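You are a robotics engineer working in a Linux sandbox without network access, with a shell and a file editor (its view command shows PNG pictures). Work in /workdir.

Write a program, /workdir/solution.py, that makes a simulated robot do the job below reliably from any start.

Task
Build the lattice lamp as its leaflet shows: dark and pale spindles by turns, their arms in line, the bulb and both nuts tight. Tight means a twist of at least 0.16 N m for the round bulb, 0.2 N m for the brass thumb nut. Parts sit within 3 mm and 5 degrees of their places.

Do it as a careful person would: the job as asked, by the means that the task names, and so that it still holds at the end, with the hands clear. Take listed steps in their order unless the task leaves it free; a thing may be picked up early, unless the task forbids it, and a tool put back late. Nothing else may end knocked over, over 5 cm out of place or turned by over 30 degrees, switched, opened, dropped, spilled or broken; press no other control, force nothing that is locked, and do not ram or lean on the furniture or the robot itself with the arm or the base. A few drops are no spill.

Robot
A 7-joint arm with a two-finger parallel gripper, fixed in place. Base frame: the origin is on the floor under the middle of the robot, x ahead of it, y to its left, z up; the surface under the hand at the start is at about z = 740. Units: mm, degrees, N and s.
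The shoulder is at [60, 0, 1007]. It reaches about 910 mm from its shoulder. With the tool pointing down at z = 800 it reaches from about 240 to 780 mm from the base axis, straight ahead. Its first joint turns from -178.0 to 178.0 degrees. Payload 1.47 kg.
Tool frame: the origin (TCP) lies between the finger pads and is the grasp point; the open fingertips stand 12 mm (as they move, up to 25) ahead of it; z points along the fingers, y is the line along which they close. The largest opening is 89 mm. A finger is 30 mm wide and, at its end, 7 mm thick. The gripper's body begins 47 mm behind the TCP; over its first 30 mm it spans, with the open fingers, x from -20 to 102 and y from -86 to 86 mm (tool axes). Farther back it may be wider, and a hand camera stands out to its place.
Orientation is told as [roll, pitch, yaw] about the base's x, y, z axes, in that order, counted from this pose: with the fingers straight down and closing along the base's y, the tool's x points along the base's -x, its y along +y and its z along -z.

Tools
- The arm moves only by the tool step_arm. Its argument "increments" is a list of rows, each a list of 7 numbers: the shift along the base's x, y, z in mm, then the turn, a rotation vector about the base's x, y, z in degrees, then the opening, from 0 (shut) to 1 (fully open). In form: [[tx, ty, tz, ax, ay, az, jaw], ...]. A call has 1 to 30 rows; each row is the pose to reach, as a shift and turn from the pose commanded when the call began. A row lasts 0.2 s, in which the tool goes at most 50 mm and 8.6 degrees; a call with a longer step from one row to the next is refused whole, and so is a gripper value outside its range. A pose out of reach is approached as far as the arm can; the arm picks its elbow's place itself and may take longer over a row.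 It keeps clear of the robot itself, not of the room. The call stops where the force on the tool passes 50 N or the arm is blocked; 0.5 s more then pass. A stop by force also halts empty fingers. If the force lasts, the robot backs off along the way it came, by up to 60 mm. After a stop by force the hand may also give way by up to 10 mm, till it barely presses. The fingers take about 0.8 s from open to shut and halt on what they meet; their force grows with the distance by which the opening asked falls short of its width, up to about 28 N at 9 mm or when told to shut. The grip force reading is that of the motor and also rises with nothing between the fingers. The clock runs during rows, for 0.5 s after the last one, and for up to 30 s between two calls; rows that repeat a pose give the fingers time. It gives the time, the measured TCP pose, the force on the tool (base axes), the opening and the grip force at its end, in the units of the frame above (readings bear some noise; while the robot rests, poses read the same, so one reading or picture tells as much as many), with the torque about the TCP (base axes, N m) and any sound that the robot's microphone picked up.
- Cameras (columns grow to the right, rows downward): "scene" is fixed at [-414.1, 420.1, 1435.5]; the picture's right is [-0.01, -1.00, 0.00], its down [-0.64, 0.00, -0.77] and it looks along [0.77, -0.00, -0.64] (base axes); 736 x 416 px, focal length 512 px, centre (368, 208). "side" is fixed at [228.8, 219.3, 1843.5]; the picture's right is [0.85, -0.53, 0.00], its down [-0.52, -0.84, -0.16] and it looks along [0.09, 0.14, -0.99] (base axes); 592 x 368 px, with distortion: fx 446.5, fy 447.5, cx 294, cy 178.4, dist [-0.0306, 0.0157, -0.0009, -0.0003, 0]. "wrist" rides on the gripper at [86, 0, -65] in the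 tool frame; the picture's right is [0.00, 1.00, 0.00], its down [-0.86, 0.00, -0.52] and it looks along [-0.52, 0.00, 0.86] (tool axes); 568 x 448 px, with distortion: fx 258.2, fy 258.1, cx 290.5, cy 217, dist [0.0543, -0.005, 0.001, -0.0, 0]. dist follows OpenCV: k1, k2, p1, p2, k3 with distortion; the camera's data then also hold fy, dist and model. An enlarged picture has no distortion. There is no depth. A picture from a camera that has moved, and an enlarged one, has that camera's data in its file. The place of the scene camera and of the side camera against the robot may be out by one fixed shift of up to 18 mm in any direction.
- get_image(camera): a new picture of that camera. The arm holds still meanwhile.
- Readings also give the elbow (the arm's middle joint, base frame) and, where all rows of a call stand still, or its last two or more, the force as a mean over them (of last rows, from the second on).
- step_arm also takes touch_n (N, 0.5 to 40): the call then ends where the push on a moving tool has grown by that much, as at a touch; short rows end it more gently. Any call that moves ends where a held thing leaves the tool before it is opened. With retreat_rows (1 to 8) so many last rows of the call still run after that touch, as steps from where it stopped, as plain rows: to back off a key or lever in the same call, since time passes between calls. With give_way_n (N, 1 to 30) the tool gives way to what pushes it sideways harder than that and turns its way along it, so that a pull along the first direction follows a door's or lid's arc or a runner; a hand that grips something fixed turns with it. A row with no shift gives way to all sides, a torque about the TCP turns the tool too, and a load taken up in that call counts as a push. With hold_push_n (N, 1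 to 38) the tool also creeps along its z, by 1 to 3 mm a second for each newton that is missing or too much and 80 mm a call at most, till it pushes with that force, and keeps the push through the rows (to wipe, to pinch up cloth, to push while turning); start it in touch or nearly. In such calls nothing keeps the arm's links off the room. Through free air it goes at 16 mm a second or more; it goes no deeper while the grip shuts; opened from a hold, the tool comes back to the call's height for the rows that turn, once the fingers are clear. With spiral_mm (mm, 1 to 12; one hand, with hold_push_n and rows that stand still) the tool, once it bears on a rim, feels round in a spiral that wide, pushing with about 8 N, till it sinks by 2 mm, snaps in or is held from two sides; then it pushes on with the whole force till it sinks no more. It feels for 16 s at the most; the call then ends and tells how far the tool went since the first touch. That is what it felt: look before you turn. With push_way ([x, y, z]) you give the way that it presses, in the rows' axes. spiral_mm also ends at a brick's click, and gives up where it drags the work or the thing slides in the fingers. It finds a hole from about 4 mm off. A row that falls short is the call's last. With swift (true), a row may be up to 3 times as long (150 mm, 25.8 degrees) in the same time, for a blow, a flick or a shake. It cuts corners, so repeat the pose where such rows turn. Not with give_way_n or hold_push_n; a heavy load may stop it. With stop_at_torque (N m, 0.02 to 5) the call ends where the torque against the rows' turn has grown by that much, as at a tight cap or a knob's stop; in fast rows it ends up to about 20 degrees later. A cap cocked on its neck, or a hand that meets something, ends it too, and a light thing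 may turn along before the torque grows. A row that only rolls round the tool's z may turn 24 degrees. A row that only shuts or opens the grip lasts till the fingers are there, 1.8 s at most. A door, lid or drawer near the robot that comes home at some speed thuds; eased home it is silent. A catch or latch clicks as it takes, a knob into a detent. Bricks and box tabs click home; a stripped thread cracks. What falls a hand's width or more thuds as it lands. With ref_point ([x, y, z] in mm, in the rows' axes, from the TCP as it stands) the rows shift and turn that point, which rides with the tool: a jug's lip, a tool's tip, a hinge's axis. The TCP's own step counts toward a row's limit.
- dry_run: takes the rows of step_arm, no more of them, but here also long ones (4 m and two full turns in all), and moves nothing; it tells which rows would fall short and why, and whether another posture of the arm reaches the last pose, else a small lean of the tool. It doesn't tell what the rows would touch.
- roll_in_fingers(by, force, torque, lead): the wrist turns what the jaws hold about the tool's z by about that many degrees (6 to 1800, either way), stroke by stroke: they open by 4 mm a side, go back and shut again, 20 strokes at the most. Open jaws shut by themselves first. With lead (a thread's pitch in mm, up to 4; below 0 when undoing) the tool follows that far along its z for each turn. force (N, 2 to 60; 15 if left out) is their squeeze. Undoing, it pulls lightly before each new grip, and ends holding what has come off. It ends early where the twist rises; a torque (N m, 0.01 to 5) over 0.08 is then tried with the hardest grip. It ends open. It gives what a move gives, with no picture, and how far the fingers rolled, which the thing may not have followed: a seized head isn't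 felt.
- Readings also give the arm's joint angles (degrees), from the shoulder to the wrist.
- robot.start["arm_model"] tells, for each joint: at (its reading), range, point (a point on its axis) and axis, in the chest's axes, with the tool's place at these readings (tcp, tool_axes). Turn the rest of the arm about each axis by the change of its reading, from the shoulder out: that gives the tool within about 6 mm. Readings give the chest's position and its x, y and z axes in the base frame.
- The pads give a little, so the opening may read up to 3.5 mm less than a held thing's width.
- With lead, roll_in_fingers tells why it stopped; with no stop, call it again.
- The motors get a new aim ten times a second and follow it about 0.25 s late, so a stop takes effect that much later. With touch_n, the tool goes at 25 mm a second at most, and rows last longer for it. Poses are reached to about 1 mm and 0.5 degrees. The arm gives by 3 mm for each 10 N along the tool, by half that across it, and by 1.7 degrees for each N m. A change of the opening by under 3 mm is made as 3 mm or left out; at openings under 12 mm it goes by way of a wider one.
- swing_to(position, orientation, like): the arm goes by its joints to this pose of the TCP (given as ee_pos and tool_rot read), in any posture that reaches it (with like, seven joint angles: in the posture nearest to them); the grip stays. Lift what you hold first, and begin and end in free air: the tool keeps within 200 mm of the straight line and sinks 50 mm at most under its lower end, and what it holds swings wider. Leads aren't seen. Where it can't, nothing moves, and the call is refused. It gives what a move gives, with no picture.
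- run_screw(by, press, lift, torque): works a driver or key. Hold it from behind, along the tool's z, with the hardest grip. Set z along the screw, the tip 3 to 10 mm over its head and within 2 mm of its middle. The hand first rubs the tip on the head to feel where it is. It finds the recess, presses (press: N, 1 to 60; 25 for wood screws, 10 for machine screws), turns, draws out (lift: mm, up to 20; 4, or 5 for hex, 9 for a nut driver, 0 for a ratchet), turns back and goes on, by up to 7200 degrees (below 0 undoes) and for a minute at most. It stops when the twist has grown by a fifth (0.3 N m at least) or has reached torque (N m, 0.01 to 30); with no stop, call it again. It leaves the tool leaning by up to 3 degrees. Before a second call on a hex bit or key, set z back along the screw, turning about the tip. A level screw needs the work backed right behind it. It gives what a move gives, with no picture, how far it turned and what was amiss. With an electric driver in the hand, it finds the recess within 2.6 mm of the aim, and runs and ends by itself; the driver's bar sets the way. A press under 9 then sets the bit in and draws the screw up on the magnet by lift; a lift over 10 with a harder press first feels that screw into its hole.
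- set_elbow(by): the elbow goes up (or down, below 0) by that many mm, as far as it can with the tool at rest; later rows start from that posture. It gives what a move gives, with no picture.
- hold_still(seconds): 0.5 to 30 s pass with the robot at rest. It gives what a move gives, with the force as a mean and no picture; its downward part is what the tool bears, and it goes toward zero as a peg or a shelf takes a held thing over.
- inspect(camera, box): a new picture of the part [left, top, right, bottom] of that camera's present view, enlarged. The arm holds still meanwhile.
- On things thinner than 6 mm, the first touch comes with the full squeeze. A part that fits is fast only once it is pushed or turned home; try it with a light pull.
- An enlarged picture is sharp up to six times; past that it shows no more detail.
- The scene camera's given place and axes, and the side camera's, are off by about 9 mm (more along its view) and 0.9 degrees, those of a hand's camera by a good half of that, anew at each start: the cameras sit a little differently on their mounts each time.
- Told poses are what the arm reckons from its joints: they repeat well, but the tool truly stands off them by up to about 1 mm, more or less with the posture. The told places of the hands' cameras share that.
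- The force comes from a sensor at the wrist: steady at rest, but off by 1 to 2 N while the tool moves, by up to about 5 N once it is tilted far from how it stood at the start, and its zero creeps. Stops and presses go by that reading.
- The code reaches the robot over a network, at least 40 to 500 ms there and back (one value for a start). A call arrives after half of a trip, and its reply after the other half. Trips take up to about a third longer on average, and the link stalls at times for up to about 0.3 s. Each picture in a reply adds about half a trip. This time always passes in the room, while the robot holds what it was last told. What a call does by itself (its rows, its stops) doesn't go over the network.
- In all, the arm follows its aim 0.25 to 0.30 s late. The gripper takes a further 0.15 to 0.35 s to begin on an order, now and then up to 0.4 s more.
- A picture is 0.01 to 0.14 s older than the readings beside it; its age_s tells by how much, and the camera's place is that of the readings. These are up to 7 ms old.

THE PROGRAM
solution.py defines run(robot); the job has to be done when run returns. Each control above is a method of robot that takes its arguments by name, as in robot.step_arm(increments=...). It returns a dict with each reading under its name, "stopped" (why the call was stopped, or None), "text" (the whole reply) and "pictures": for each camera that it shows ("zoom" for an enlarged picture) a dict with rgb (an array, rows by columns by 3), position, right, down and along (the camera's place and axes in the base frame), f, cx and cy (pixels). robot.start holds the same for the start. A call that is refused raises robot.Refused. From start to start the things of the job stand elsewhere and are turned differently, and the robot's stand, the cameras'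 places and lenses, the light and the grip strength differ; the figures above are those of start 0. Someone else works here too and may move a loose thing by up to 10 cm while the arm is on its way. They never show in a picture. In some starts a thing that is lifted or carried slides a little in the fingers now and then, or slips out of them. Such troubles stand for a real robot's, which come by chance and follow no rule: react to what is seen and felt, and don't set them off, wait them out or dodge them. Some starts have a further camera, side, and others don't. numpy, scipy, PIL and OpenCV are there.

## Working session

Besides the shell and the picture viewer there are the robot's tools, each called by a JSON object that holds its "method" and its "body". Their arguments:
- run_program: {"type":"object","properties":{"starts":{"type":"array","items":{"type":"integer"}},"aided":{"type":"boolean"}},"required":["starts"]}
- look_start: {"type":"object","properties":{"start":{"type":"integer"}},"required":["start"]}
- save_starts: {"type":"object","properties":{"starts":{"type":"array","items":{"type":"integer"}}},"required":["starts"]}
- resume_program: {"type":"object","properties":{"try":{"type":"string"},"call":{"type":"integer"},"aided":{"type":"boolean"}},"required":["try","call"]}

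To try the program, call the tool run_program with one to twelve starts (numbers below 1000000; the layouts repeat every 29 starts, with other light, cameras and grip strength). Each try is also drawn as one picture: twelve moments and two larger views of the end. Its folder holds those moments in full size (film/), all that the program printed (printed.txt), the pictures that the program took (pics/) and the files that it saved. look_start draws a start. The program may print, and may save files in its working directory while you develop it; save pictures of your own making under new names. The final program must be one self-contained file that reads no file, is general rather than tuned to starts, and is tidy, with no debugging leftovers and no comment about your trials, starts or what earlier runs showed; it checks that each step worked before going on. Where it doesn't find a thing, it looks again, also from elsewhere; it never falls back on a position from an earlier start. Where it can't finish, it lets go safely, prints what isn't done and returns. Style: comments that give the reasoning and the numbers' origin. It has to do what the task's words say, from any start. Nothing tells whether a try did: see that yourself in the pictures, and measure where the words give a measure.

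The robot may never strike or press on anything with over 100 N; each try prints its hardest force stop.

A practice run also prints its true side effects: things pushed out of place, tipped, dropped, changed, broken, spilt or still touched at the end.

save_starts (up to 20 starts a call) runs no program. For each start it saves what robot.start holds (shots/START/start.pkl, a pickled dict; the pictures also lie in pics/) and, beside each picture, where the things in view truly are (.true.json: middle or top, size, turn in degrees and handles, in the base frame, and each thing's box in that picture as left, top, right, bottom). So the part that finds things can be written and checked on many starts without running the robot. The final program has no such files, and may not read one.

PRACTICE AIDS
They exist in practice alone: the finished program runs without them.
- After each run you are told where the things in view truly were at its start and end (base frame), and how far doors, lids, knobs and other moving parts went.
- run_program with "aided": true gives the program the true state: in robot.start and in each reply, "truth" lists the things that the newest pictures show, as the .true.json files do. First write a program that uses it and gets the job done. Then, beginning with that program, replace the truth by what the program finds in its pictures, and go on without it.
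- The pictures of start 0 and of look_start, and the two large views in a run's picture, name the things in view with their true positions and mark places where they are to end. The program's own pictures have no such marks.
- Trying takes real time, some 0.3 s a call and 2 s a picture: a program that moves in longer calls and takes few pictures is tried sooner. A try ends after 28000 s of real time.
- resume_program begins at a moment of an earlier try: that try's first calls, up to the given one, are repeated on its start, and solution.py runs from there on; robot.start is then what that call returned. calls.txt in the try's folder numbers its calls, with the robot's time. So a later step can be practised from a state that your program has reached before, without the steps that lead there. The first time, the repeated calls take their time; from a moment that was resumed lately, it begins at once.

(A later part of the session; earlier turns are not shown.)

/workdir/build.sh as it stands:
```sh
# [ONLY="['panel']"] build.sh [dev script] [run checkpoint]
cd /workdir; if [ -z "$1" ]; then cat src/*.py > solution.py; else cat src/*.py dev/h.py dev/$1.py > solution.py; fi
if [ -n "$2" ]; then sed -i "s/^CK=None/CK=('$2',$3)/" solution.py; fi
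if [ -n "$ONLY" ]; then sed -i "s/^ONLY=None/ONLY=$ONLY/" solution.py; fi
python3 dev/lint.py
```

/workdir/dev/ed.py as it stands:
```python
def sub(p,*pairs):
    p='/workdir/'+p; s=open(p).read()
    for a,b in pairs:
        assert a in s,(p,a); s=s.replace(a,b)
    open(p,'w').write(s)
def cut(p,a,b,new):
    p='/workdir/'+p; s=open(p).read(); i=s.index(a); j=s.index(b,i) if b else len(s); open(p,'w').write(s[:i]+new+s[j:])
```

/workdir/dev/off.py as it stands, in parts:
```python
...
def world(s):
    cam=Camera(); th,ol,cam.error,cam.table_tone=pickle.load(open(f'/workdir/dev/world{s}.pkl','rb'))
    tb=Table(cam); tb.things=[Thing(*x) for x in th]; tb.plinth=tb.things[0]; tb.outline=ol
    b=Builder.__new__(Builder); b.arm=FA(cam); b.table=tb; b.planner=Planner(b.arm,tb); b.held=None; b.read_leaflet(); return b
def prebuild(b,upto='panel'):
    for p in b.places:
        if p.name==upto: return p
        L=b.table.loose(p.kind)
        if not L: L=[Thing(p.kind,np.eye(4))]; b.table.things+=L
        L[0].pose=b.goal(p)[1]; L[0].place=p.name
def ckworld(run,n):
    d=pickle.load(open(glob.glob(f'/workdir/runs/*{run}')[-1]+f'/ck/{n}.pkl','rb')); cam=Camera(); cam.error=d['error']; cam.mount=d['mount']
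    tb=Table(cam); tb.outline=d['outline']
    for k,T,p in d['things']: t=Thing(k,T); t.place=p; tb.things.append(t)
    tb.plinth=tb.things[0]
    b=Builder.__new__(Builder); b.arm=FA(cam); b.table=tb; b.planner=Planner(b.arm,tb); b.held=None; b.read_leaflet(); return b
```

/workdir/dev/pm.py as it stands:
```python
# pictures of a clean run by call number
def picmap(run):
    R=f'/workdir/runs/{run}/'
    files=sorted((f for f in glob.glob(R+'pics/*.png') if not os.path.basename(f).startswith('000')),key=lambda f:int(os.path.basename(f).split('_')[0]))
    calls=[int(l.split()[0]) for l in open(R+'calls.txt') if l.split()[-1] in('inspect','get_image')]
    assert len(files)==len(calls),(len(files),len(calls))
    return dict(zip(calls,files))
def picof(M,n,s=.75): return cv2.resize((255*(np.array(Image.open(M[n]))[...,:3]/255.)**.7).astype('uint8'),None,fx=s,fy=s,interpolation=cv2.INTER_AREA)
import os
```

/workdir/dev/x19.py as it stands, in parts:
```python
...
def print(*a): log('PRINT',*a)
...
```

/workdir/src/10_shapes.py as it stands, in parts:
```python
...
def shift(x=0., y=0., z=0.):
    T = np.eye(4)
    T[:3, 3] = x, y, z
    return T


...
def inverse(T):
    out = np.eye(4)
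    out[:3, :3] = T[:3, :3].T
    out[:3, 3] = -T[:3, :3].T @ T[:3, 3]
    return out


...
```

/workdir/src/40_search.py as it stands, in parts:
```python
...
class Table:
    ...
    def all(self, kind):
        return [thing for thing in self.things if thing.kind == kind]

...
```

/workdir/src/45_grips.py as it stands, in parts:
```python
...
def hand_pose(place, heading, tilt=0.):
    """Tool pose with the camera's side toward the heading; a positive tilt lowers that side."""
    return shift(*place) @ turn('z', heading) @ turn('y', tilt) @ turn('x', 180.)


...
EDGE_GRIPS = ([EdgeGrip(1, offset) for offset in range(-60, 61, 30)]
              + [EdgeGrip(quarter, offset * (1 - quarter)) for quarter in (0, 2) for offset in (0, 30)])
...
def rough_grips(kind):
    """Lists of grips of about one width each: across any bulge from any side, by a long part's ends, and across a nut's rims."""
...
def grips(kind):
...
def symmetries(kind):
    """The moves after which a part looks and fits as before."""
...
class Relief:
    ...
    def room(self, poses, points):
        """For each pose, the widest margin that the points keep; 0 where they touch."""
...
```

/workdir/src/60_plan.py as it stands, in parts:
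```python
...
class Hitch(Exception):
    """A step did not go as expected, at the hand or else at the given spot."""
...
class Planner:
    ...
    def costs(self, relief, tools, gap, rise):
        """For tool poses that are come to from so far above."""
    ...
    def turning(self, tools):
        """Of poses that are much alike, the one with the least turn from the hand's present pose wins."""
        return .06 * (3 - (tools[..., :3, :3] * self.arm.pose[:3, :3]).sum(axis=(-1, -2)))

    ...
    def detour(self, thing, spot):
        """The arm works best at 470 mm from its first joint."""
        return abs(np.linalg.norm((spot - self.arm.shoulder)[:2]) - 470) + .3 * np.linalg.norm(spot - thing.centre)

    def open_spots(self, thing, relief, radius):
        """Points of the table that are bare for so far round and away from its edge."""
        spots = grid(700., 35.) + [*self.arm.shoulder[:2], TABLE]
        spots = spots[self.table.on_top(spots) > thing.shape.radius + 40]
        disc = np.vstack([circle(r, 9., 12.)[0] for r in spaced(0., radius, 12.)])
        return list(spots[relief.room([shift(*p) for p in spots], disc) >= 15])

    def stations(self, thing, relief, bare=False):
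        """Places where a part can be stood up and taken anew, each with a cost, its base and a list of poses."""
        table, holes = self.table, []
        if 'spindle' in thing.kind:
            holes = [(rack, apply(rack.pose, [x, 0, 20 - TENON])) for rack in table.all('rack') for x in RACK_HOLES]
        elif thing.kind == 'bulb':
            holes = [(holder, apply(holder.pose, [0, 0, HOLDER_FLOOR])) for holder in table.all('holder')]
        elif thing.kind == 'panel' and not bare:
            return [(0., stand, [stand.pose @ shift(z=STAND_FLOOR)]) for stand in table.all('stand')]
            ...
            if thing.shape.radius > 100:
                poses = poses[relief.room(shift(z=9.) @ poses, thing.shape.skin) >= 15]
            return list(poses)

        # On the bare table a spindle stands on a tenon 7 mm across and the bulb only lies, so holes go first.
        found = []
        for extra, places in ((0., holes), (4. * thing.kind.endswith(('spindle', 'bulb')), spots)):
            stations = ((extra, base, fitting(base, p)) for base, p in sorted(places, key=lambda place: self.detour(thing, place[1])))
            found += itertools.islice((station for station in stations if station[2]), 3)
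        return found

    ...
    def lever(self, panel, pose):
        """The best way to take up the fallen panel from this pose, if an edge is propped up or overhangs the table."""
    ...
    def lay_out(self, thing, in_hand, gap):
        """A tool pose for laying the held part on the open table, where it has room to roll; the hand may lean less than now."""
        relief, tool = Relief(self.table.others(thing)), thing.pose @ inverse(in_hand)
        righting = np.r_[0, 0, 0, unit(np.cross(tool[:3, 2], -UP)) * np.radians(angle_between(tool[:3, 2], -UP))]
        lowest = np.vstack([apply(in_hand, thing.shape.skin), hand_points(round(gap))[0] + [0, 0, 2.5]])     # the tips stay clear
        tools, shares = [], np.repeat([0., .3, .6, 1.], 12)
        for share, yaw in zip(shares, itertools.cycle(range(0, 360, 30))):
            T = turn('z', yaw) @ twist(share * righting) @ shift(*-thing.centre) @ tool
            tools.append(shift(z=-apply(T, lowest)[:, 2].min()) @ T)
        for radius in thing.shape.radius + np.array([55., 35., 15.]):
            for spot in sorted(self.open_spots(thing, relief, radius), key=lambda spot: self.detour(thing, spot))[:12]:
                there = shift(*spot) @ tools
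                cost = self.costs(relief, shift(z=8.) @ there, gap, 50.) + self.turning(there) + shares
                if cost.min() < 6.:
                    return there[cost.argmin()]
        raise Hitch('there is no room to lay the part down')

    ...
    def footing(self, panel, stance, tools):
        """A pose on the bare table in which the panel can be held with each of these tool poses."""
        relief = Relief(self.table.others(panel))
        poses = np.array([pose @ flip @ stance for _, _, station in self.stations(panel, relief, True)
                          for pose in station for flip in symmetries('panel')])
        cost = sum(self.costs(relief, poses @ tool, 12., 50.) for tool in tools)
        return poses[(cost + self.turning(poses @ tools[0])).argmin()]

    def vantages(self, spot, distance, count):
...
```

```bash
cd /workdir && sed -n '275,330p' runs/049_start23/log.txt | cut -c1-220; cat dev/h.py | head -120; cat dev/x19.py
```

```text
  #342 11x[43,34,1.2,-10.9,1.1,-81,1] -> [100.9,464.5,952.5] F[-0.1,-0.3,0.2] T[0.03,-0.01,0.01] w88.9 j[58,1,25,119,4,61,81] 
confirm panel 0.74/1098 [66.1, 504.1, 740.8, 89.8, -0.2, -57.7]
LEVER cost 5.1 wedge 159 depth 18 [-30.0, 0.0, 130.0] panel [66.1, 504.1, 740.8, 89.8, -0.2, -57.7] corners [0.5, 1.1, 1.1, 1.7] tools [-70.0, 382.5, 747.3, 111.2, 0.2, 122.3] [-40.8, 401.1, 797.4, 111.2, 0.2, 122.3]
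  #345 1x[0,0,0,0,0,0,0.2] -> [100.9,464.4,952.5] F[0,-0.2,0.2] T[0.01,0.01,0.01] w19.8  
  #346 20x[-170.8,-82.1,0.2,-36.4,-74.3,107.1,0.2] -> [-41.4,403.3,952.3] F[0.5,0.6,0.2] T[-0.09,0.09,-0.01] w19.8 j[40,22,97,131,-68,93,67] 
  #347 8x[-28.6,-20.8,-160,-7.7,-20.7,13.5,0.2] -> [-70.3,382.7,792.5] F[0.1,0.9,0.6] T[-0.11,0.08,-0.05] w19.8  
  #348 set_elbow{'by': 200} -> [-70,382.4,792.1] F[-0.1,0.5,0.7] T[-0.1,0.1,-0.01] w19.8  
  #349 9x[0,0.1,-44.8,-0,0.2,-0.1,0.2]{'touch_n': 5.0} -> [-70.1,382.8,748] F[0.1,0.5,0.7] T[-0.09,0.1,-0.02] w19.8 j[99,47,42,126,-85,99,79] 
  #350 6x[22,13.9,-0.1,0,0,0,0.2]{'touch_n': 5.0} -> [-47.6,396.5,747.6] F[0.1,0.4,0.7] T[-0.1,0.11,-0.01] w19.8  
  #351 1x[0,0,0,0,0,0,0] -> [-47.6,396.7,748.3] F[0.1,0.5,3] T[0.08,-0.26,-0.02] w8.7  
  #353 4x[7.2,4.8,50.2,0,-0,0,0]{'touch_n': 25.0} -> [-41.4,400.9,797.8] F[0.5,0.6,0.4] T[-0.12,0.1,-0.01] w2.7  
  #355 7x[0,0,50,0,0,0,0]{'touch_n': 12.0} -> [-41.1,401.4,847.9] F[0,0.6,0.3] T[-0.12,0.09,-0.04] w2.7  
  #356 5x[-0.3,0.3,168.6,0.2,0.3,-0,0] -> [-41.3,401.1,1017.1] F[0,0.5,0.1] T[-0.1,0.07,-0.03] w2.7  
  #357 15x[405.2,194.4,0,8,73,-67.2,0] -> [363,596.3,1016.2] F[-0.2,0.1,-0.1] T[0,0.01,0.01] w2.7 j[48,65,85,26,-74,110,32] 
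  #358 3x[24.6,48.1,-95,0,0,-0,0] -> [376.9,620.6,943.3] F[-0.2,0,0.2] T[-0.02,-0.01,0.02] w2.7  
  #359 set_elbow{'by': 200} -> [376.6,620.6,943.8] F[0,0,0] T[-0.02,0.01,0] w2.7  
LEVERED True 2.7
PRINT panel: the pose is out of reach
CHECKPOINT 360 RECOVER panel t 634.0
TRUTH []
  #362 4x[-27.3,-53.4,136.2,0,0,0,0] -> [349.6,566.8,1080.3] F[0.2,0,-0.1] T[-0.02,0.02,0.01] w2.7  
  #363 1x[0.3,-0.4,0.3,0.1,0.1,-0.1,0] -> [349.3,567.1,1080] F[0,0.1,0] T[-0.04,0.01,0.02] w2.7  
PRINT LAID DOWN [349.3, 567.1, 1080.0, -179.8, -0.2, 44.8]
PRINT panel: there is no room to lay the part down
CHECKPOINT 363 end t 636.8
  #364 1x[-0.3,0.3,-0.3,-0,-0.1,0.1,0] -> [349.4,567.1,1080] F[0,0.2,0] T[-0.04,0,0.01] w2.7  
  #365 1x[0.1,0,0,0,0,0,0] -> [349.4,567.1,1080] F[0,0.1,0] T[-0.04,0.01,0.02] w2.7  
PRINT LAID DOWN [349.4, 567.1, 1080.0, -179.8, -0.2, 44.8]
FAIL Hitch('there is no room to lay the part down') ['run:2926', 'empty_hand:2664', 'set_down:2267', 'lay_down:2236', 'lay_out:1744']
CHECKPOINT 365 fail t 638.5


# ---- development harness ----
import pickle, time, builtins, os, traceback
from PIL import Image
np.set_printoptions(suppress=True,precision=2,linewidth=170)
_log=open('log.txt','w')
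def log(*a): builtins.print(*a,file=_log,flush=True)
def print(*a): log('PRINT',*a); builtins.print(*a)
def show(T): return np.r_[T[:3,3].round(1), Rotation.from_matrix(T[:3,:3]).as_euler('xyz',degrees=True).round(1)].tolist()
def diff(A,B):
    "B against A: shift of the origin and turn, base axes"
    return np.r_[(B[:3,3]-A[:3,3]).round(1),np.degrees(untwist(B@inverse(A))[3:]).round(1)].tolist()
class Proxy:
    def __init__(s,robot,n=0): s.r=robot; s.n=n; s.start=robot.start; s.Refused=robot.Refused; s.truth=None
    def __getattr__(s,name):
        def call(**k):
            r=getattr(s.r,name)(**k); s.n+=1
            if r.get('truth'): s.truth=r['truth']
            if name not in ('get_image','inspect','hold_still'):
                o={a:b for a,b in k.items() if a!='increments'}
                inc=k.get('increments'); d=f"{len(inc)}x{np.round(inc[-1],1).tolist()}" if inc else ''
                if name=='dry_run': log(f'  #{s.n} dry',r['text'][:200]); return r
                st=(r['stopped'] or '').replace('the force on the tool changed by as much as was asked','TOUCH')
                log(f"  #{s.n} {name if name!='step_arm' else ''}{d}{o or ''} -> {r['ee_pos']} F{r['wrist_force']} T{r['ft_torque']} w{r['gripper_width']} {'j'+str(np.round(r['joint angles']).astype(int).tolist()) if len(k.get('increments',()))>8 else ''} {st[:170]}".replace(', ',',').replace('.0,',',').replace('.0]',']'))
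                t=r['text']
                if name in('roll_in_fingers',) or 'sound' in t or 'spiral_mm' in k: log('    TEXT',' | '.join(l for l in t.split('\n') if not l.startswith(('ee_pos','tool_rot','wrist_f','ft_t','gripper_w','grip_f','joint a','elbow','chest','time','joints allow','mean f'))))
            return r
        return call
def overlay(view,things,others=()):
    im=(255*(view.rgb/255.)**.7).astype('uint8')
    for t in things:
        X,n=view.outline(t.shape,t.pose,[o for o in others if o is not t])
        for u in view.project(X)[0]: cv2.circle(im,(int(round(u[0])),int(round(u[1]))),0,(0,255,255),-1)
    return im
def state(w):
    return dict(n=w.robot.n,things=[(t.kind,t.pose.copy(),t.place) for t in w.table.things],outline=w.table.outline,error=w.arm.camera.error,mount=w.arm.camera.mount,tone=w.arm.camera.table_tone,jaw=w.arm.jaw,aim=w.arm.aim,
        held=w.table.things.index(w.held) if w.held else None,in_hand=w.in_hand,grip=grips(w.held.kind).index(w.grip) if w.held and not w.grip.rough else None,extra={k:v for k,v in vars(w).items() if isinstance(v,(int,float,str,np.ndarray,set))})
def checkpoint(w,name=''):
    os.makedirs('ck',exist_ok=True); d=state(w); d['start']=w.start0; pickle.dump(d,open(f'ck/{w.robot.n}.pkl','wb')); log('CHECKPOINT',w.robot.n,name,'t',w.arm.reply['time'])
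_W=[]
def _view(s,picture,_old=Arm.view):
    v=_old(s,picture)
    if _W:
        w=_W[0]; w.track(); os.makedirs('v',exist_ok=True); v.n=w.robot.n
        pic=dict(picture); pic['rgb']=cv2.imencode('.png',np.ascontiguousarray(picture['rgb'][...,:3]))[1]
        pickle.dump(dict(state(w),pic=pic,tool=s.pose,opening=s.opening,truth=w.robot.truth),open(f'v/{v.n}.pkl','wb'))
    return v
Arm.view=_view
_M=[]
def _match(thing,views,others,_old=match):
    r=_old(thing,views,others)
    if _W and views and hasattr(views[-1],'n') and not _W[0].__dict__.get('quiet'):
        v=views[-1]; v.drawn=getattr(v,'drawn',{}); v.drawn[thing.kind,tuple((thing.centre/30).round())]=Thing(thing.kind,thing.pose.copy(),thing.shape); _M.append((v,thing.kind,r,thing.pose.copy()))
    return r
match=_match
def flush():
    for v in {id(m[0]):m[0] for m in _M}.values(): Image.fromarray(overlay(v,v.drawn.values())).save(f'v/{v.n}.jpg',quality=92)
    out=list(_M); _M.clear(); return out
def true_error(w,kind,pose):
    c=apply(pose,SHAPES[kind].centre); T=[q for q in (w.robot.truth or []) if q.get('name','').replace('bored ','')==kind and 'centre' in q]
    if not T: return ''
    q=min(T,key=lambda q:np.linalg.norm(q['centre']-c)); lean=angle_between(pose[:3,2],UP)
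    return f"TRUE {(q['centre']-c).round(1).tolist()} tilt {min(q.get('tilt',0),180-q.get('tilt',0))} vs {min(lean,180-lean):.1f}"+(f" yaw {(q['yaw']-bearing(pose[:3,0])+90)%180-90:.1f}" if kind!='post' else '')
def sc(m): return f'{m[2][0]:.2f}/{m[2][1]}'
def wrapm(cls,name,after,before=None):
    if not hasattr(cls,name): return
    old=getattr(cls,name)
    def new(s,*a,**k):
        b=before(s,*a,**k) if before else None; r=None
        try: r=old(s,*a,**k); return r
        finally:
            try: after(s,r,b,*a,**k)
            except Exception: log(traceback.format_exc()[-300:])
    setattr(cls,name,new)
def _look(w,r,b,t,*a):
    m=flush(); log('look',m[-1][0].n,t.kind,sc(m[-1]),diff(b,t.pose),true_error(w,t.kind,t.pose))
wrapm(Worker,'look',_look,lambda w,t,*a:t.pose.copy())
def _take(w,r,b,p,*a):
    m=flush(); log('take',m and m[-1][0].n,m and sc(m[-1]),m and diff(b,m[-1][3]),m and true_error(w,p.thing.kind,m[-1][3]),'w',w.arm.opening)
wrapm(Worker,'take',_take,lambda w,p,*a:p.thing.pose.copy())
def _lih(w,r,b,v,*a):
    m=flush(); t=w.held; log('in hand',v.n,' '.join(sc(x) for x in m),diff(m[0][3],m[-1][3]),'ACCEPTED' if np.abs(b-w.in_hand).max()>1e-6 else '',true_error(w,t.kind,m[0][3]))
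wrapm(Worker,'look_in_hand',_lih,lambda w,*a:w.in_hand.copy())
def _lap(w,r,b,v):
    t=w.held; match(t,[v],w.table.others(t)); m=flush(); log('along panel',v.n,sc(m[-1]),'change in panel axes',show(inverse(b)@w.in_hand))
wrapm(Worker,'look_along_panel',_lap,lambda w,*a:w.in_hand.copy())
def _refit(tb,r,b,base,*a):
    flush(); log('refit',base.kind,f'{r[0]:.2f}/{r[1]}',diff(b,base.pose))
wrapm(Table,'refit',_refit,lambda tb,base,*a:base.pose.copy())
wrapm(Worker,'lower',lambda w,r,b,goal,*a:log('lowered',((w.arm.pose@w.in_hand)[:3,3]-goal[:3,3]).round(1).tolist(),'calls',w.robot.n-b),lambda w,*a:w.robot.n)
def _verify(w,r,b,t,*a):
    m=flush(); T=twin(t.kind,m[-1][3],b); log('judge',m[-1][0].n,t.name,r,sc(m[-1]),diff(b@shift(*SHAPES[t.kind].centre),T@shift(*SHAPES[t.kind].centre)),true_error(w,t.kind,m[-1][3]))
wrapm(Builder,'sight',lambda w,r,b,p,v:p.kind=='panel' and log('sight panel',r and show(inverse(w.goal(p)[1])@r.pose)))
def _fit(thing,views,others,st,slacks=(3., 2., 1.2, .7, .4, .3),_old=fit):
    _old(thing,views,others,st,slacks)
    if _W and getattr(_W[0],'lining',None) is not None and 'spindle' in thing.kind: thing.te=true_error(_W[0],thing.kind,thing.pose).split(' ')[-1]; _W[0].lining.append(thing); match(thing,views,others)
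fit=_fit
def _lined(w,r,b):
    flush(); P=w.table.plinth.pose
    for k in range(0,len(w.lining),10): log('arms',' '.join(f"{wrap(2*(bearing(t.pose[:3,0])-bearing(P[:3,0])))/2:.1f}({t.te})" for t in w.lining[k:k+10]))
    w.lining=None
wrapm(Builder,'line_up_arms',_lined,lambda w:setattr(w,'lining',[]))
wrapm(Builder,'push_flat',lambda w,r,b,t,y:log('PUSHED FLAT',t.place,round(y,1)))
wrapm(Builder,'start_thread',lambda w,r,b:log('STARTED THREAD'))
wrapm(Builder,'judge',_verify,lambda w,t,*a:w.goal(t)[1].copy())
def _confirm(w,r,b,t,V):
    if len(V)>2: m=flush(); log('confirm',t.kind,sc(m[-1]),show(t.pose))
wrapm(Worker,'confirm',_confirm)
def _plan(w,p,b,place,things,*a):
    if p and not p.grip: log(f'plan {place.name} STROKE cost {p.cost:.1f}',show(p.source),(p.goal-p.source)[:3,3].round().tolist())
    elif p: log(f'plan {place.name} cost {p.cost:.1f} tilt {p.grip.tilt} final {p.final} take',show(p.source@p.grip.tool),'put',show(p.goal@p.grip.tool) if p.goal is not None else 'ROUGH',f'{time.process_time()-b:.1f}s')
wrapm(Builder,'plan',_plan,lambda *a:time.process_time())
def _quiet(tb,*a):
    _W[0].quiet=True; return list(tb.things),time.process_time()
def _rec(tb,r,b,*a):
    w=_W[0]; w.quiet=False; log(f'recognise {time.process_time()-b[1]:.0f}s missing',{k:tb.missing(k) for k in KIT if tb.missing(k)},'gone',[t.kind for t in b[0] if t not in tb.things])
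    for t in tb.things:
        if t not in b[0]: log('  +' if len(b[0])<3 else '+',t.kind,f'{getattr(t,"sc",0):.2f}/{getattr(t,"ed",0):.2f}',t.centre.round().tolist(),'lean',round(t.lean),true_error(w,t.kind,t.pose))
    log('  rejected',[(t.kind,round(float(t.sc),2),t.centre.round().tolist()) for t in sorted((t for t in tb.rejected if not any(overlap(t,o) for o in tb.things)),key=lambda t:-t.sc)[:3]])
# panel only, with injected drops of the panel
CK=None
ONLY=['panel']
PICS=True
class Dropper:
    def __init__(s,robot): s.r=robot; s.start=robot.start; s.Refused=robot.Refused; s.left=None
    def __getattr__(s,name): return getattr(s.r,name)
    def step_arm(s,increments,**k):
        w=_W[0]
        if s.left is not None and w.held:
            if len(increments)>=s.left:
                rows=[list(r) for r in increments[:s.left+3]]
                for r in rows[s.left-1:]: r[6]=min(1.,(w.grip.width+14)/89)
                s.r.step_arm(increments=rows); s.left=None; w.robot.n+=1
                r=dict(s.r.step_arm(increments=[[0,0,0,0,0,0,0.]])); r['stopped']='the held thing left the tool'; log('PRINT DROPPED',w.held.kind,r['ee_pos']); return r
            s.left-=len(increments)
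        return s.r.step_arm(increments=increments,**k)
def _lv(w,p,L):
    log('LEVER',f'cost {L.cost:.1f}','wedge',round(angle_between((L.tools[1]@L.in_hand)[:3,1],(L.tools[1]@inverse(L.tools[1])@p.pose)[:3,1])),'depth',round(float(L.tools and np.linalg.norm((L.tools[0]-L.tools[1])[:3,3])-8)),np.round(L.grip.point).tolist(),'panel',show(p.pose),'corners',(apply(p.pose,[[x,0,z] for x in(-90,90) for z in(0,149.5)])[:,2]-740).round(1).tolist(),'tools',show(L.tools[0]),show(L.tools[-1]))
    arm=w.arm; old=arm.follow; arm.follow=old
    def follow(poses,**k):
        if k.get('touch_n')!=25. or not PICS: return old(poses,**k)
        for a,b in ((0,0),(0,9)):
            r=old(poses[a:b],**k)
            pic=w.robot.inspect(camera='wrist',box=[150,120,430,340])['pictures']['zoom']; os.makedirs('v',exist_ok=True); Image.fromarray((255*(pic['rgb'][...,:3]/255.)**.7).astype('uint8')).save(f'v/{w.robot.n}l.jpg',quality=92)
            if r: return r
    arm.follow=follow
def _lvd(w,r,b,p,L): del w.arm.follow; log('LEVERED',bool(w.held),w.arm.opening); side(w,w.arm.pose[:3,3]-[0,0,80],150)
wrapm(Worker,'lever_up',_lvd,_lv)
def _top(s,*a,_old=Table.toppled):
    for q,e,t in _old(s,*a): t.sc=q; t.ed=e; yield q,e,t
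Table.toppled=_top
def _lap2(w,r,b,v,**k):
    t=w.held; match(t,[v],w.table.others(t)); m=flush(); log('along panel',v.n,k,sc(m[-1]),'change in panel axes',show(inverse(b)@w.in_hand))
Worker.look_along_panel=Worker.look_along_panel.__closure__[[c.cell_contents.__name__ if callable(c.cell_contents) else '' for c in Worker.look_along_panel.__closure__].index('look_along_panel')].cell_contents
wrapm(Worker,'look_along_panel',_lap2,lambda w,*a,**k:w.in_hand.copy())
def lay_flat(w,rng,prop=False):
    tb=w.table; p=w.held; rel=Relief(tb.others(p)); keep=p.pose
    for k in range(3000):
        c=tb.plinth.centre[:2]+rng.uniform(-550,550,2); p.pose=shift(*c,741.5)@turn('z',rng.uniform(0,360))@turn('x',90)@shift(*-p.shape.centre)
        if not 280<np.linalg.norm(c-[60,0])<720 or tb.on_top(p.centre[None])[0]<90 or (rel.room([shift(z=9)@p.pose],p.shape.skin)[0]<(4 if prop else 15))!=prop: continue
        if prop:
            sk=p.shape.skin; small=Relief([t for t in tb.others(p) if t.kind not in('stand','rack','holder','pegs','plinth','middle rail','top rail')])
            if small.room([shift(z=3)@p.pose],sk)[0]<4 or rel.room([shift(z=3)@p.pose],sk[sk[:,2]<40])[0]<4 or rel.room([shift(z=3)@p.pose],sk[(sk[:,2]<115)&(abs(sk[:,0])<60)])[0]>0: continue
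        elif np.linalg.norm(c-[60,0])>640 or tb.on_top(p.centre)>260: continue
        for flip in (0,180):
            T=p.pose@turn('x',-55)@turn('z',flip); tool=T@inverse(w.in_hand)
            if w.planner.costs(rel,np.array([tool,tool@shift(z=-30)]),30,30).max()<7:
                p.pose=keep; w.travel(shift(z=20)@tool); w.press(shift(z=-3)@tool,2.,3.); w.arm.set_opening(20.); w.held=None; tb.things.remove(p)
                w.arm.glide(w.arm.aim@shift(z=-25),5.); log('PRINT LAID FLAT',c.round()); raise Hitch('laid flat',np.r_[c,760])
    p.pose=keep; log('no flat place')
def run(robot):
    global PATIENCE
    PATIENCE=7
    d=Dropper(robot); w=begin(d,CK); w.search=lambda kinds,_o=w.search: _o(kinds) if w.sweeps<2 and not w.places or w.table.missing('panel') else None
    rng=np.random.default_rng(int(abs(w.start0['ee_pos'][0])*10)+(CK[1] if CK else 0))
    todo=list(TODO); todo=todo[::-1] if rng.uniform()<.5 else todo
    try:
        if not CK: w.survey()
        w.read_leaflet(); w.places=[p for p in w.places if any(k in p.name for k in ONLY)]
        oldf,oldp=w.fetch,w.carry
        def fetch(place):
            if todo and todo[0]=='first': todo.pop(0); d.left=int(rng.integers(5,16))
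            return oldf(place)
        def carry(plan,h):
            if todo and plan.thing.kind=='panel':
                k=todo.pop(0)
                if k in('flat','prop'): lay_flat(w,rng,k=='prop')
                else: d.left=int(rng.integers(3,12))
            return oldp(plan,h)
        w.fetch,w.carry,w.line_up_arms,w.right_panel=fetch,carry,lambda:None,lambda p:None
        w.build(); checkpoint(w,'end'); w.empty_hand()
    except Exception as e:
        log('FAIL',repr(e),[f'{f.name}:{f.lineno}' for f in traceback.extract_tb(e.__traceback__) if f.name!='new']); checkpoint(w,'fail')
        side(w,w.arm.pose[:3,3],70)
    builtins.print('undone',[p.name for p in w.undone()],todo)
def print(*a): log('PRINT',*a)
TODO=['prop','flat']
```

```bash
cd /workdir && cp -r src src_bak_2030 && cat > /tmp/e.py <<'EOF'
exec(open('dev/ed.py').read())
sub('src/60_plan.py',
("""    def stations(self, thing, relief, bare=False):""","""    def stations(self, thing, relief, bare=False, count=3):"""),
("""            found += itertools.islice((station for station in stations if station[2]), 3)""",
 """            found += itertools.islice((station for station in stations if station[2]), count)"""),
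("""        for radius in thing.shape.radius + np.array([55., 35., 15.]):
            for spot in sorted(self.open_spots(thing, relief, radius), key=lambda spot: self.detour(thing, spot))[:12]:
                there = shift(*spot) @ tools
                cost = self.costs(relief, shift(z=8.) @ there, gap, 50.) + self.turning(there) + shares
                if cost.min() < 6.:
                    return there[cost.argmin()]
""","""        # On a crowded table any place will do at which neither the part nor the hand touches anything.
        for radius, most in [(thing.shape.radius + room, 6.) for room in (55., 35., 15.)] + [(60., 12.), (20., np.inf)]:
            for spot in sorted(self.open_spots(thing, relief, radius), key=lambda spot: self.detour(thing, spot))[:12]:
                there = shift(*spot) @ tools
                cost = self.costs(relief, shift(z=8.) @ there, gap, 50.) + self.turning(there) + shares
                cost[relief.room(shift(z=9.) @ there @ in_hand, thing.shape.skin) == 0] = np.inf
                if cost.min() < most:
                    return there[cost.argmin()]
"""),
("""        poses = np.array([pose @ flip @ stance for _, _, station in self.stations(panel, relief, True)
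                          for pose in station for flip in symmetries('panel')])
        cost = sum(self.costs(relief, poses @ tool, 12., 50.) for tool in tools)
        return poses[(cost + self.turning(poses @ tools[0])).argmin()]
""","""        for count in (3, 30):
            poses = np.reshape([pose @ flip @ stance for _, _, station in self.stations(panel, relief, True, count)
                                for pose in station for flip in symmetries('panel')], (-1, 4, 4))
            if len(poses):
                cost = sum(self.costs(relief, poses @ tool, 12., 50.) for tool in tools) + self.turning(poses @ tools[0])
                if np.isfinite(cost.min()):
                    return poses[cost.argmin()]
        raise Hitch('there is no room to stand the panel on the table')
"""))
EOF
python3 /tmp/e.py && cat dev/cw.py dev/off.py | head -70; cat dev/t64.py; cat dev/lint.py
```

```text
# world of a clean run, rebuilt from its survey pictures
exec(open('/workdir/dev/off.py').read()); exec(open('/workdir/dev/pm.py').read())
def cview(M,n,cam,opening=89.):
    p=json.load(open(M[n][:-3]+'json')); p['rgb']=np.array(Image.open(M[n]))
    T=shift(*p['position']); T[:3,:3]=Rotation.from_matrix(np.array([p['right'],p['down'],p['along']]).T).as_matrix()
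    v=View(p,T@inverse(cam.mount),opening,cam); v.n=n; return v
def cworld(run):
    M=picmap(run); f=f'/workdir/dev/cw_{run}.pkl'; cam=Camera(); tb=Table(cam); ns=list(M)
    if not os.path.exists(f):
        V=[cview(M,n,cam) for n in ns[:20]]; F=[cview(M,n,cam,o) for n,o in zip(ns[20:22],(50.,20.))]
        tb.find_plinth(V,np.array([500.,0,740])); tb.things=[tb.plinth]; tb.calibrate(V,F); tb.recognise(V,tb.plinth.centre,720.)
        pickle.dump(([(t.kind,t.pose) for t in tb.things],tb.outline,cam.error,cam.table_tone),open(f,'wb'))
    th,tb.outline,cam.error,cam.table_tone=pickle.load(open(f,'rb')); tb.things=[Thing(*x) for x in th]; tb.plinth=tb.things[0]
    b=Builder.__new__(Builder); b.arm=FA(cam); b.table=tb; b.planner=Planner(b.arm,tb); b.held=None; b.read_leaflet(); prebuild(b)
    return b,M
exec(open('/workdir/dev/dv.py').read())
class FA(Arm):
    def __init__(s,cam): s.shoulder=np.array([60,0,1007.]); s.joints=np.zeros(7); s.pose=hand_pose((400,100,1080),90); s.camera=cam; s.opening=40.
def world(s):
    cam=Camera(); th,ol,cam.error,cam.table_tone=pickle.load(open(f'/workdir/dev/world{s}.pkl','rb'))
    tb=Table(cam); tb.things=[Thing(*x) for x in th]; tb.plinth=tb.things[0]; tb.outline=ol
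    b=Builder.__new__(Builder); b.arm=FA(cam); b.table=tb; b.planner=Planner(b.arm,tb); b.held=None; b.read_leaflet(); return b
def prebuild(b,upto='panel'):
    for p in b.places:
        if p.name==upto: return p
        L=b.table.loose(p.kind)
        if not L: L=[Thing(p.kind,np.eye(4))]; b.table.things+=L
        L[0].pose=b.goal(p)[1]; L[0].place=p.name
def ckworld(run,n):
    d=pickle.load(open(glob.glob(f'/workdir/runs/*{run}')[-1]+f'/ck/{n}.pkl','rb')); cam=Camera(); cam.error=d['error']; cam.mount=d['mount']
    tb=Table(cam); tb.outline=d['outline']
    for k,T,p in d['things']: t=Thing(k,T); t.place=p; tb.things.append(t)
    tb.plinth=tb.things[0]
    b=Builder.__new__(Builder); b.arm=FA(cam); b.table=tb; b.planner=Planner(b.arm,tb); b.held=None; b.read_leaflet(); return b
exec(open('/workdir/dev/cw.py').read())
for run in ('046_start113','045_start110'):
    b,M=cworld(run); tb=b.table; p=tb.all('panel')[0]; p.pose=pickle.load(open(f'dev/fp_{run}.pkl','rb')); print(run,show(p.pose))
    t0=time.time(); L=b.planner.lever(p,p.pose); print(L and (L.cost,L.grip.point),time.time()-t0)
    if L:
        for T in L.tools:
            f=apply(inverse(p.pose)@T,[[0,s*L.grip.gap/2,fingertip(L.grip.gap)] for s in(1,-1)]); print('  ',show(T),f.round(1).tolist())
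        print('hold',show(inverse(L.in_hand)),'grip',show(L.grip.tool))
    t0=time.time(); P=b.planner.slide(p); print(P.cost,P.source is not None and (show(P.source),show(P.goal)),time.time()-t0)
for run,n in (('048_start0',139),('048_start0',219),('048_start2',123),('048_start2',298),('048_start26',142),('048_start26',245),('048_start26',414),('048_start10',194),('048_start23',193)):
    b=ckworld(run,n); p=b.table.all('panel')[0]; L=b.planner.lever(p,p.pose)
    print(run,n,L and (round(L.cost,1),L.grip.point.round(),show(L.tools[1])))
    if L:
        g=L.grip; b.planner.table.things; P=b.planner.footing(p,g.stance,(inverse(L.in_hand),g.tool)); print('    ',show(P@inverse(L.in_hand)),show(P@g.tool),apply(P,p.shape.skin)[:,2].min().round(1))
import dis,builtins,types,os,re
src=open('/workdir/solution.py').read(); code=compile(src,'solution.py','exec'); os.chdir('/tmp'); g={}; exec(code,g)
def walk(c):
    for i in dis.get_instructions(c):
        if i.opname=='LOAD_GLOBAL' and i.argval not in g and not hasattr(builtins,i.argval): print('undefined',i.argval,'in',c.co_name,c.co_firstlineno)
    for k in c.co_consts:
        if isinstance(k,types.CodeType): walk(k)
walk(code)
main=src.split('# ---- development harness')[0]
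for obj,cls in (('table','Table'),('arm','Arm'),('planner','Planner')):
    for a in set(re.findall(r'\b'+obj+r'\.(\w+)\(',main)):
        if not hasattr(g[cls],a): print('no method',cls,a)
for a in set(re.findall(r'\bself\.(\w+)\(',main)):
    if not re.search(r'def '+a+r'\(',main): print('no method self',a)
```

```bash
cd /workdir && bash build.sh && cat > dev/t65.py <<'EOF'
exec(open('/workdir/dev/cw.py').read())
import time
def show(T): return np.r_[T[:3,3].round(1), Rotation.from_matrix(T[:3,:3]).as_euler('xyz',degrees=True).round(1)].tolist()
b=ckworld('049_start23',332); p=b.table.all('panel')[0]; L=b.planner.lever(p,p.pose); g=L.grip
for g in (g,EDGE_GRIPS[1],EDGE_GRIPS[5]):
  t0=time.time()
  try:
    P=b.planner.footing(p,g.stance,(g.tool,g.tool)); print(show(P@g.tool),time.time()-t0)
  except Hitch as h: print(h,time.time()-t0)
p.pose=hand_pose((349,567,1080),45)@L.in_hand
t0=time.time(); print(show(b.planner.lay_out(p,L.in_hand,19.)),time.time()-t0)
# other parts in several worlds
for run,n in (('049_start0',None),('049_start10',None),('049_start26',None),('049_start2',None)):
    n=sorted(int(os.path.basename(f)[:-4]) for f in glob.glob(f'runs/{run}/ck/*.pkl'))[0]
    b=ckworld(run,n)
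    for kind in ('post','dark spindle','nut','bulb','top rail','panel'):
        t=b.table.all(kind)[0]; keep=t.pose; g=(rough_grips(kind) or [grips(kind)])[0][3]; ih=inverse(g.tool)
        t.pose=hand_pose((400,100,1080),45)@ih; t0=time.time()
        try: T=b.planner.lay_out(t,ih,g.gap); print(run,kind,show(T),round(time.time()-t0,1))
        except Hitch as h: print(run,kind,h)
        t.pose=keep
    p=b.table.all('panel')[0]; g=grips('panel')[0]; print('footing',show(b.planner.footing(p,np.eye(4),(grips('panel')[20].tool,g.tool))))
EOF
python3 dev/t65.py
```

```text
there is no room to stand the panel on the table 0.033338069915771484
there is no room to stand the panel on the table 0.026978254318237305
[375.7, 697.5, 903.3, 180.0, -35.0, 105.0] 0.019859790802001953
[445.0, 490.0, 901.0, -180.0, 0.0, 75.0] 0.058205604553222656
049_start0 post [722.2, -94.5, 793.9, 180.0, 0.0, 105.0] 0.0
049_start0 dark spindle [740.6, -85.6, 774.9, 180.0, 0.0, 135.0] 0.0
049_start0 nut [687.5, -95.8, 778.7, 180.0, 0.0, 105.0] 0.0
049_start0 bulb [748.9, -58.9, 780.9, 180.0, 0.0, 135.0] 0.0
049_start0 top rail [570.7, 438.4, 787.2, 180.0, 0.0, -75.0] 0.1
049_start0 panel [578.6, 378.6, 968.3, 180.0, 0.0, 45.0] 0.0
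footing [760.0, 0.0, 740.0, 0.0, 0.0, -135.0]
049_start10 post [92.2, 640.5, 793.9, 180.0, 0.0, 105.0] 0.0
049_start10 dark spindle [137.1, 656.5, 774.9, 180.0, 0.0, 75.0] 0.0
049_start10 nut [57.5, 604.2, 778.7, 180.0, 0.0, 105.0] 0.0
049_start10 bulb [126.0, 645.1, 780.9, 180.0, 0.0, 105.0] 0.0
049_start10 top rail [685.9, 170.9, 787.2, 180.0, 0.0, 45.0] 0.0
049_start10 panel [377.3, 341.3, 968.3, 180.0, 0.0, 105.0] 0.0
footing [725.0, 210.0, 740.0, 0.0, 0.0, -120.0]
049_start26 post [337.2, 395.5, 793.9, 180.0, 0.0, 105.0] 0.0
049_start26 dark spindle [347.1, 411.5, 774.9, 180.0, 0.0, 75.0] 0.0
049_start26 nut [337.5, 394.2, 778.7, 180.0, 0.0, 105.0] 0.0
049_start26 bulb [336.0, 400.1, 780.9, 180.0, 0.0, 105.0] 0.0
049_start26 top rail [424.3, 401.6, 787.2, 180.0, 0.0, 105.0] 0.0
049_start26 panel [412.3, 446.3, 968.3, 180.0, 0.0, 105.0] 0.1
footing [655.0, -245.0, 740.0, 0.0, 0.0, 90.0]
049_start2 post [337.2, 500.5, 793.9, 180.0, 0.0, 105.0] 0.0
049_start2 dark spindle [347.1, 516.5, 774.9, 180.0, 0.0, 75.0] 0.0
049_start2 nut [302.5, 464.2, 778.7, 180.0, 0.0, 105.0] 0.0
049_start2 bulb [336.0, 505.1, 780.9, 180.0, 0.0, 105.0] 0.0
049_start2 top rail [580.9, -485.9, 787.2, 180.0, 0.0, -45.0] 0.1
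049_start2 panel [412.3, 481.3, 968.3, 180.0, 0.0, 105.0] 0.1
footing [550.0, -490.0, 740.0, 0.0, 0.0, 90.0]
```

```bash
cd /workdir && cat > dev/t66.py <<'EOF'
exec(open('/workdir/dev/cw.py').read())
import time,re
W=[(f,lambda s=int(re.findall(r'\d+',f)[0]):world(s)) for f in sorted(glob.glob('dev/world*.pkl'))]
W+=[(r,lambda r=r:ckworld(r,sorted(int(os.path.basename(f)[:-4]) for f in glob.glob(f'runs/{r}/ck/*.pkl'))[0])) for r in [os.path.basename(x) for x in sorted(glob.glob('runs/038_*')+glob.glob('runs/040_*')+glob.glob('runs/031_*')+glob.glob('runs/030_*')) if os.path.isdir(x+'/ck')]]
for name,f in W:
    b=f(); prebuild(b); p=b.table.all('panel')[0]; out=[]
    for g in (EDGE_GRIPS[0],EDGE_GRIPS[2],EDGE_GRIPS[5],EDGE_GRIPS[7]):
        try:
            P=b.planner.footing(p,g.stance,(g.tool,g.tool)); a=round(np.linalg.norm(P[:2,3]-[60,0]))
        except Hitch: a=None
        try:
            P=b.planner.footing(p,np.eye(4),(g.tool,grips('panel')[0].tool)); c=round(np.linalg.norm(P[:2,3]-[60,0]))
        except Hitch: c=None
        out.append((a,c))
    print(name,out)
EOF
python3 dev/t66.py
```

```text
dev/world1.pkl [(456, 456), (456, 456), (404, 427), (395, 427)]
dev/world10.pkl [(471, 471), (471, 471), (588, 570), (425, 570)]
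dev/world13.pkl [(611, 611), (611, 611), (645, 611), (615, 611)]
dev/world14.pkl [(570, 570), (570, 570), (606, 611), (542, 611)]
dev/world17.pkl [(599, 599), (599, 599), (778, 599), (631, 599)]
dev/world18.pkl [(587, 587), (587, 587), (569, 587), (613, 587)]
dev/world19.pkl [(599, 599), (599, 599), (768, 599), (631, 599)]
dev/world2.pkl [(669, 669), (570, 570), (723, 695), (739, 669)]
dev/world4.pkl [(643, 643), (643, 643), (657, 612), (635, 612)]
dev/world8.pkl [(672, 672), (669, 672), (711, 672), (688, 672)]
030_start3 [(709, 709), (658, 658), (756, 718), (771, 658)]
030_start5 [(599, 599), (599, 599), (768, 599), (631, 599)]
030_start6 [(672, 672), (669, 669), (706, 669), (685, 672)]
030_start7 [(645, 645), (651, 645), (682, 645), (655, 645)]
031_start11 [(651, 651), (651, 651), (682, 645), (667, 651)]
031_start12 [(520, 520), (520, 520), (510, 544), (468, 544)]
031_start5 [(599, 599), (599, 599), (768, 599), (631, 599)]
031_start9 [(476, 476), (476, 476), (508, 476), (474, 486)]
038_start20 [(553, 553), (553, 553), (534, 543), (581, 565)]
038_start21 [(587, 587), (587, 587), (569, 577), (613, 598)]
038_start22 [(501, 501), (501, 501), (539, 501), (428, 501)]
038_start23 [(530, 530), (530, 530), (699, 530), (473, 530)]
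038_start24 [(421, 421), (421, 421), (659, 421), (356, 421)]
040_start25 [(501, 501), (501, 501), (665, 501), (428, 501)]
040_start26 [(448, 448), (448, 448), (424, 448), (483, 448)]
040_start27 [(535, 535), (535, 535), (572, 535), (489, 535)]
040_start28 [(680, 690), (680, 680), (714, 680), (713, 680)]
040_start60 [(669, 669), (570, 570), (723, 695), (739, 669)]
```

```bash
cd /workdir && bash build.sh && cp solution.py clean_2030.py && cp -r src src_clean_2030 && awk 'length>130{n++} END{print n" lines over 130"}' solution.py && grep -n -i 'debug\|TODO\|pickle\|open(' solution.py
```

```text
8 lines over 130
```

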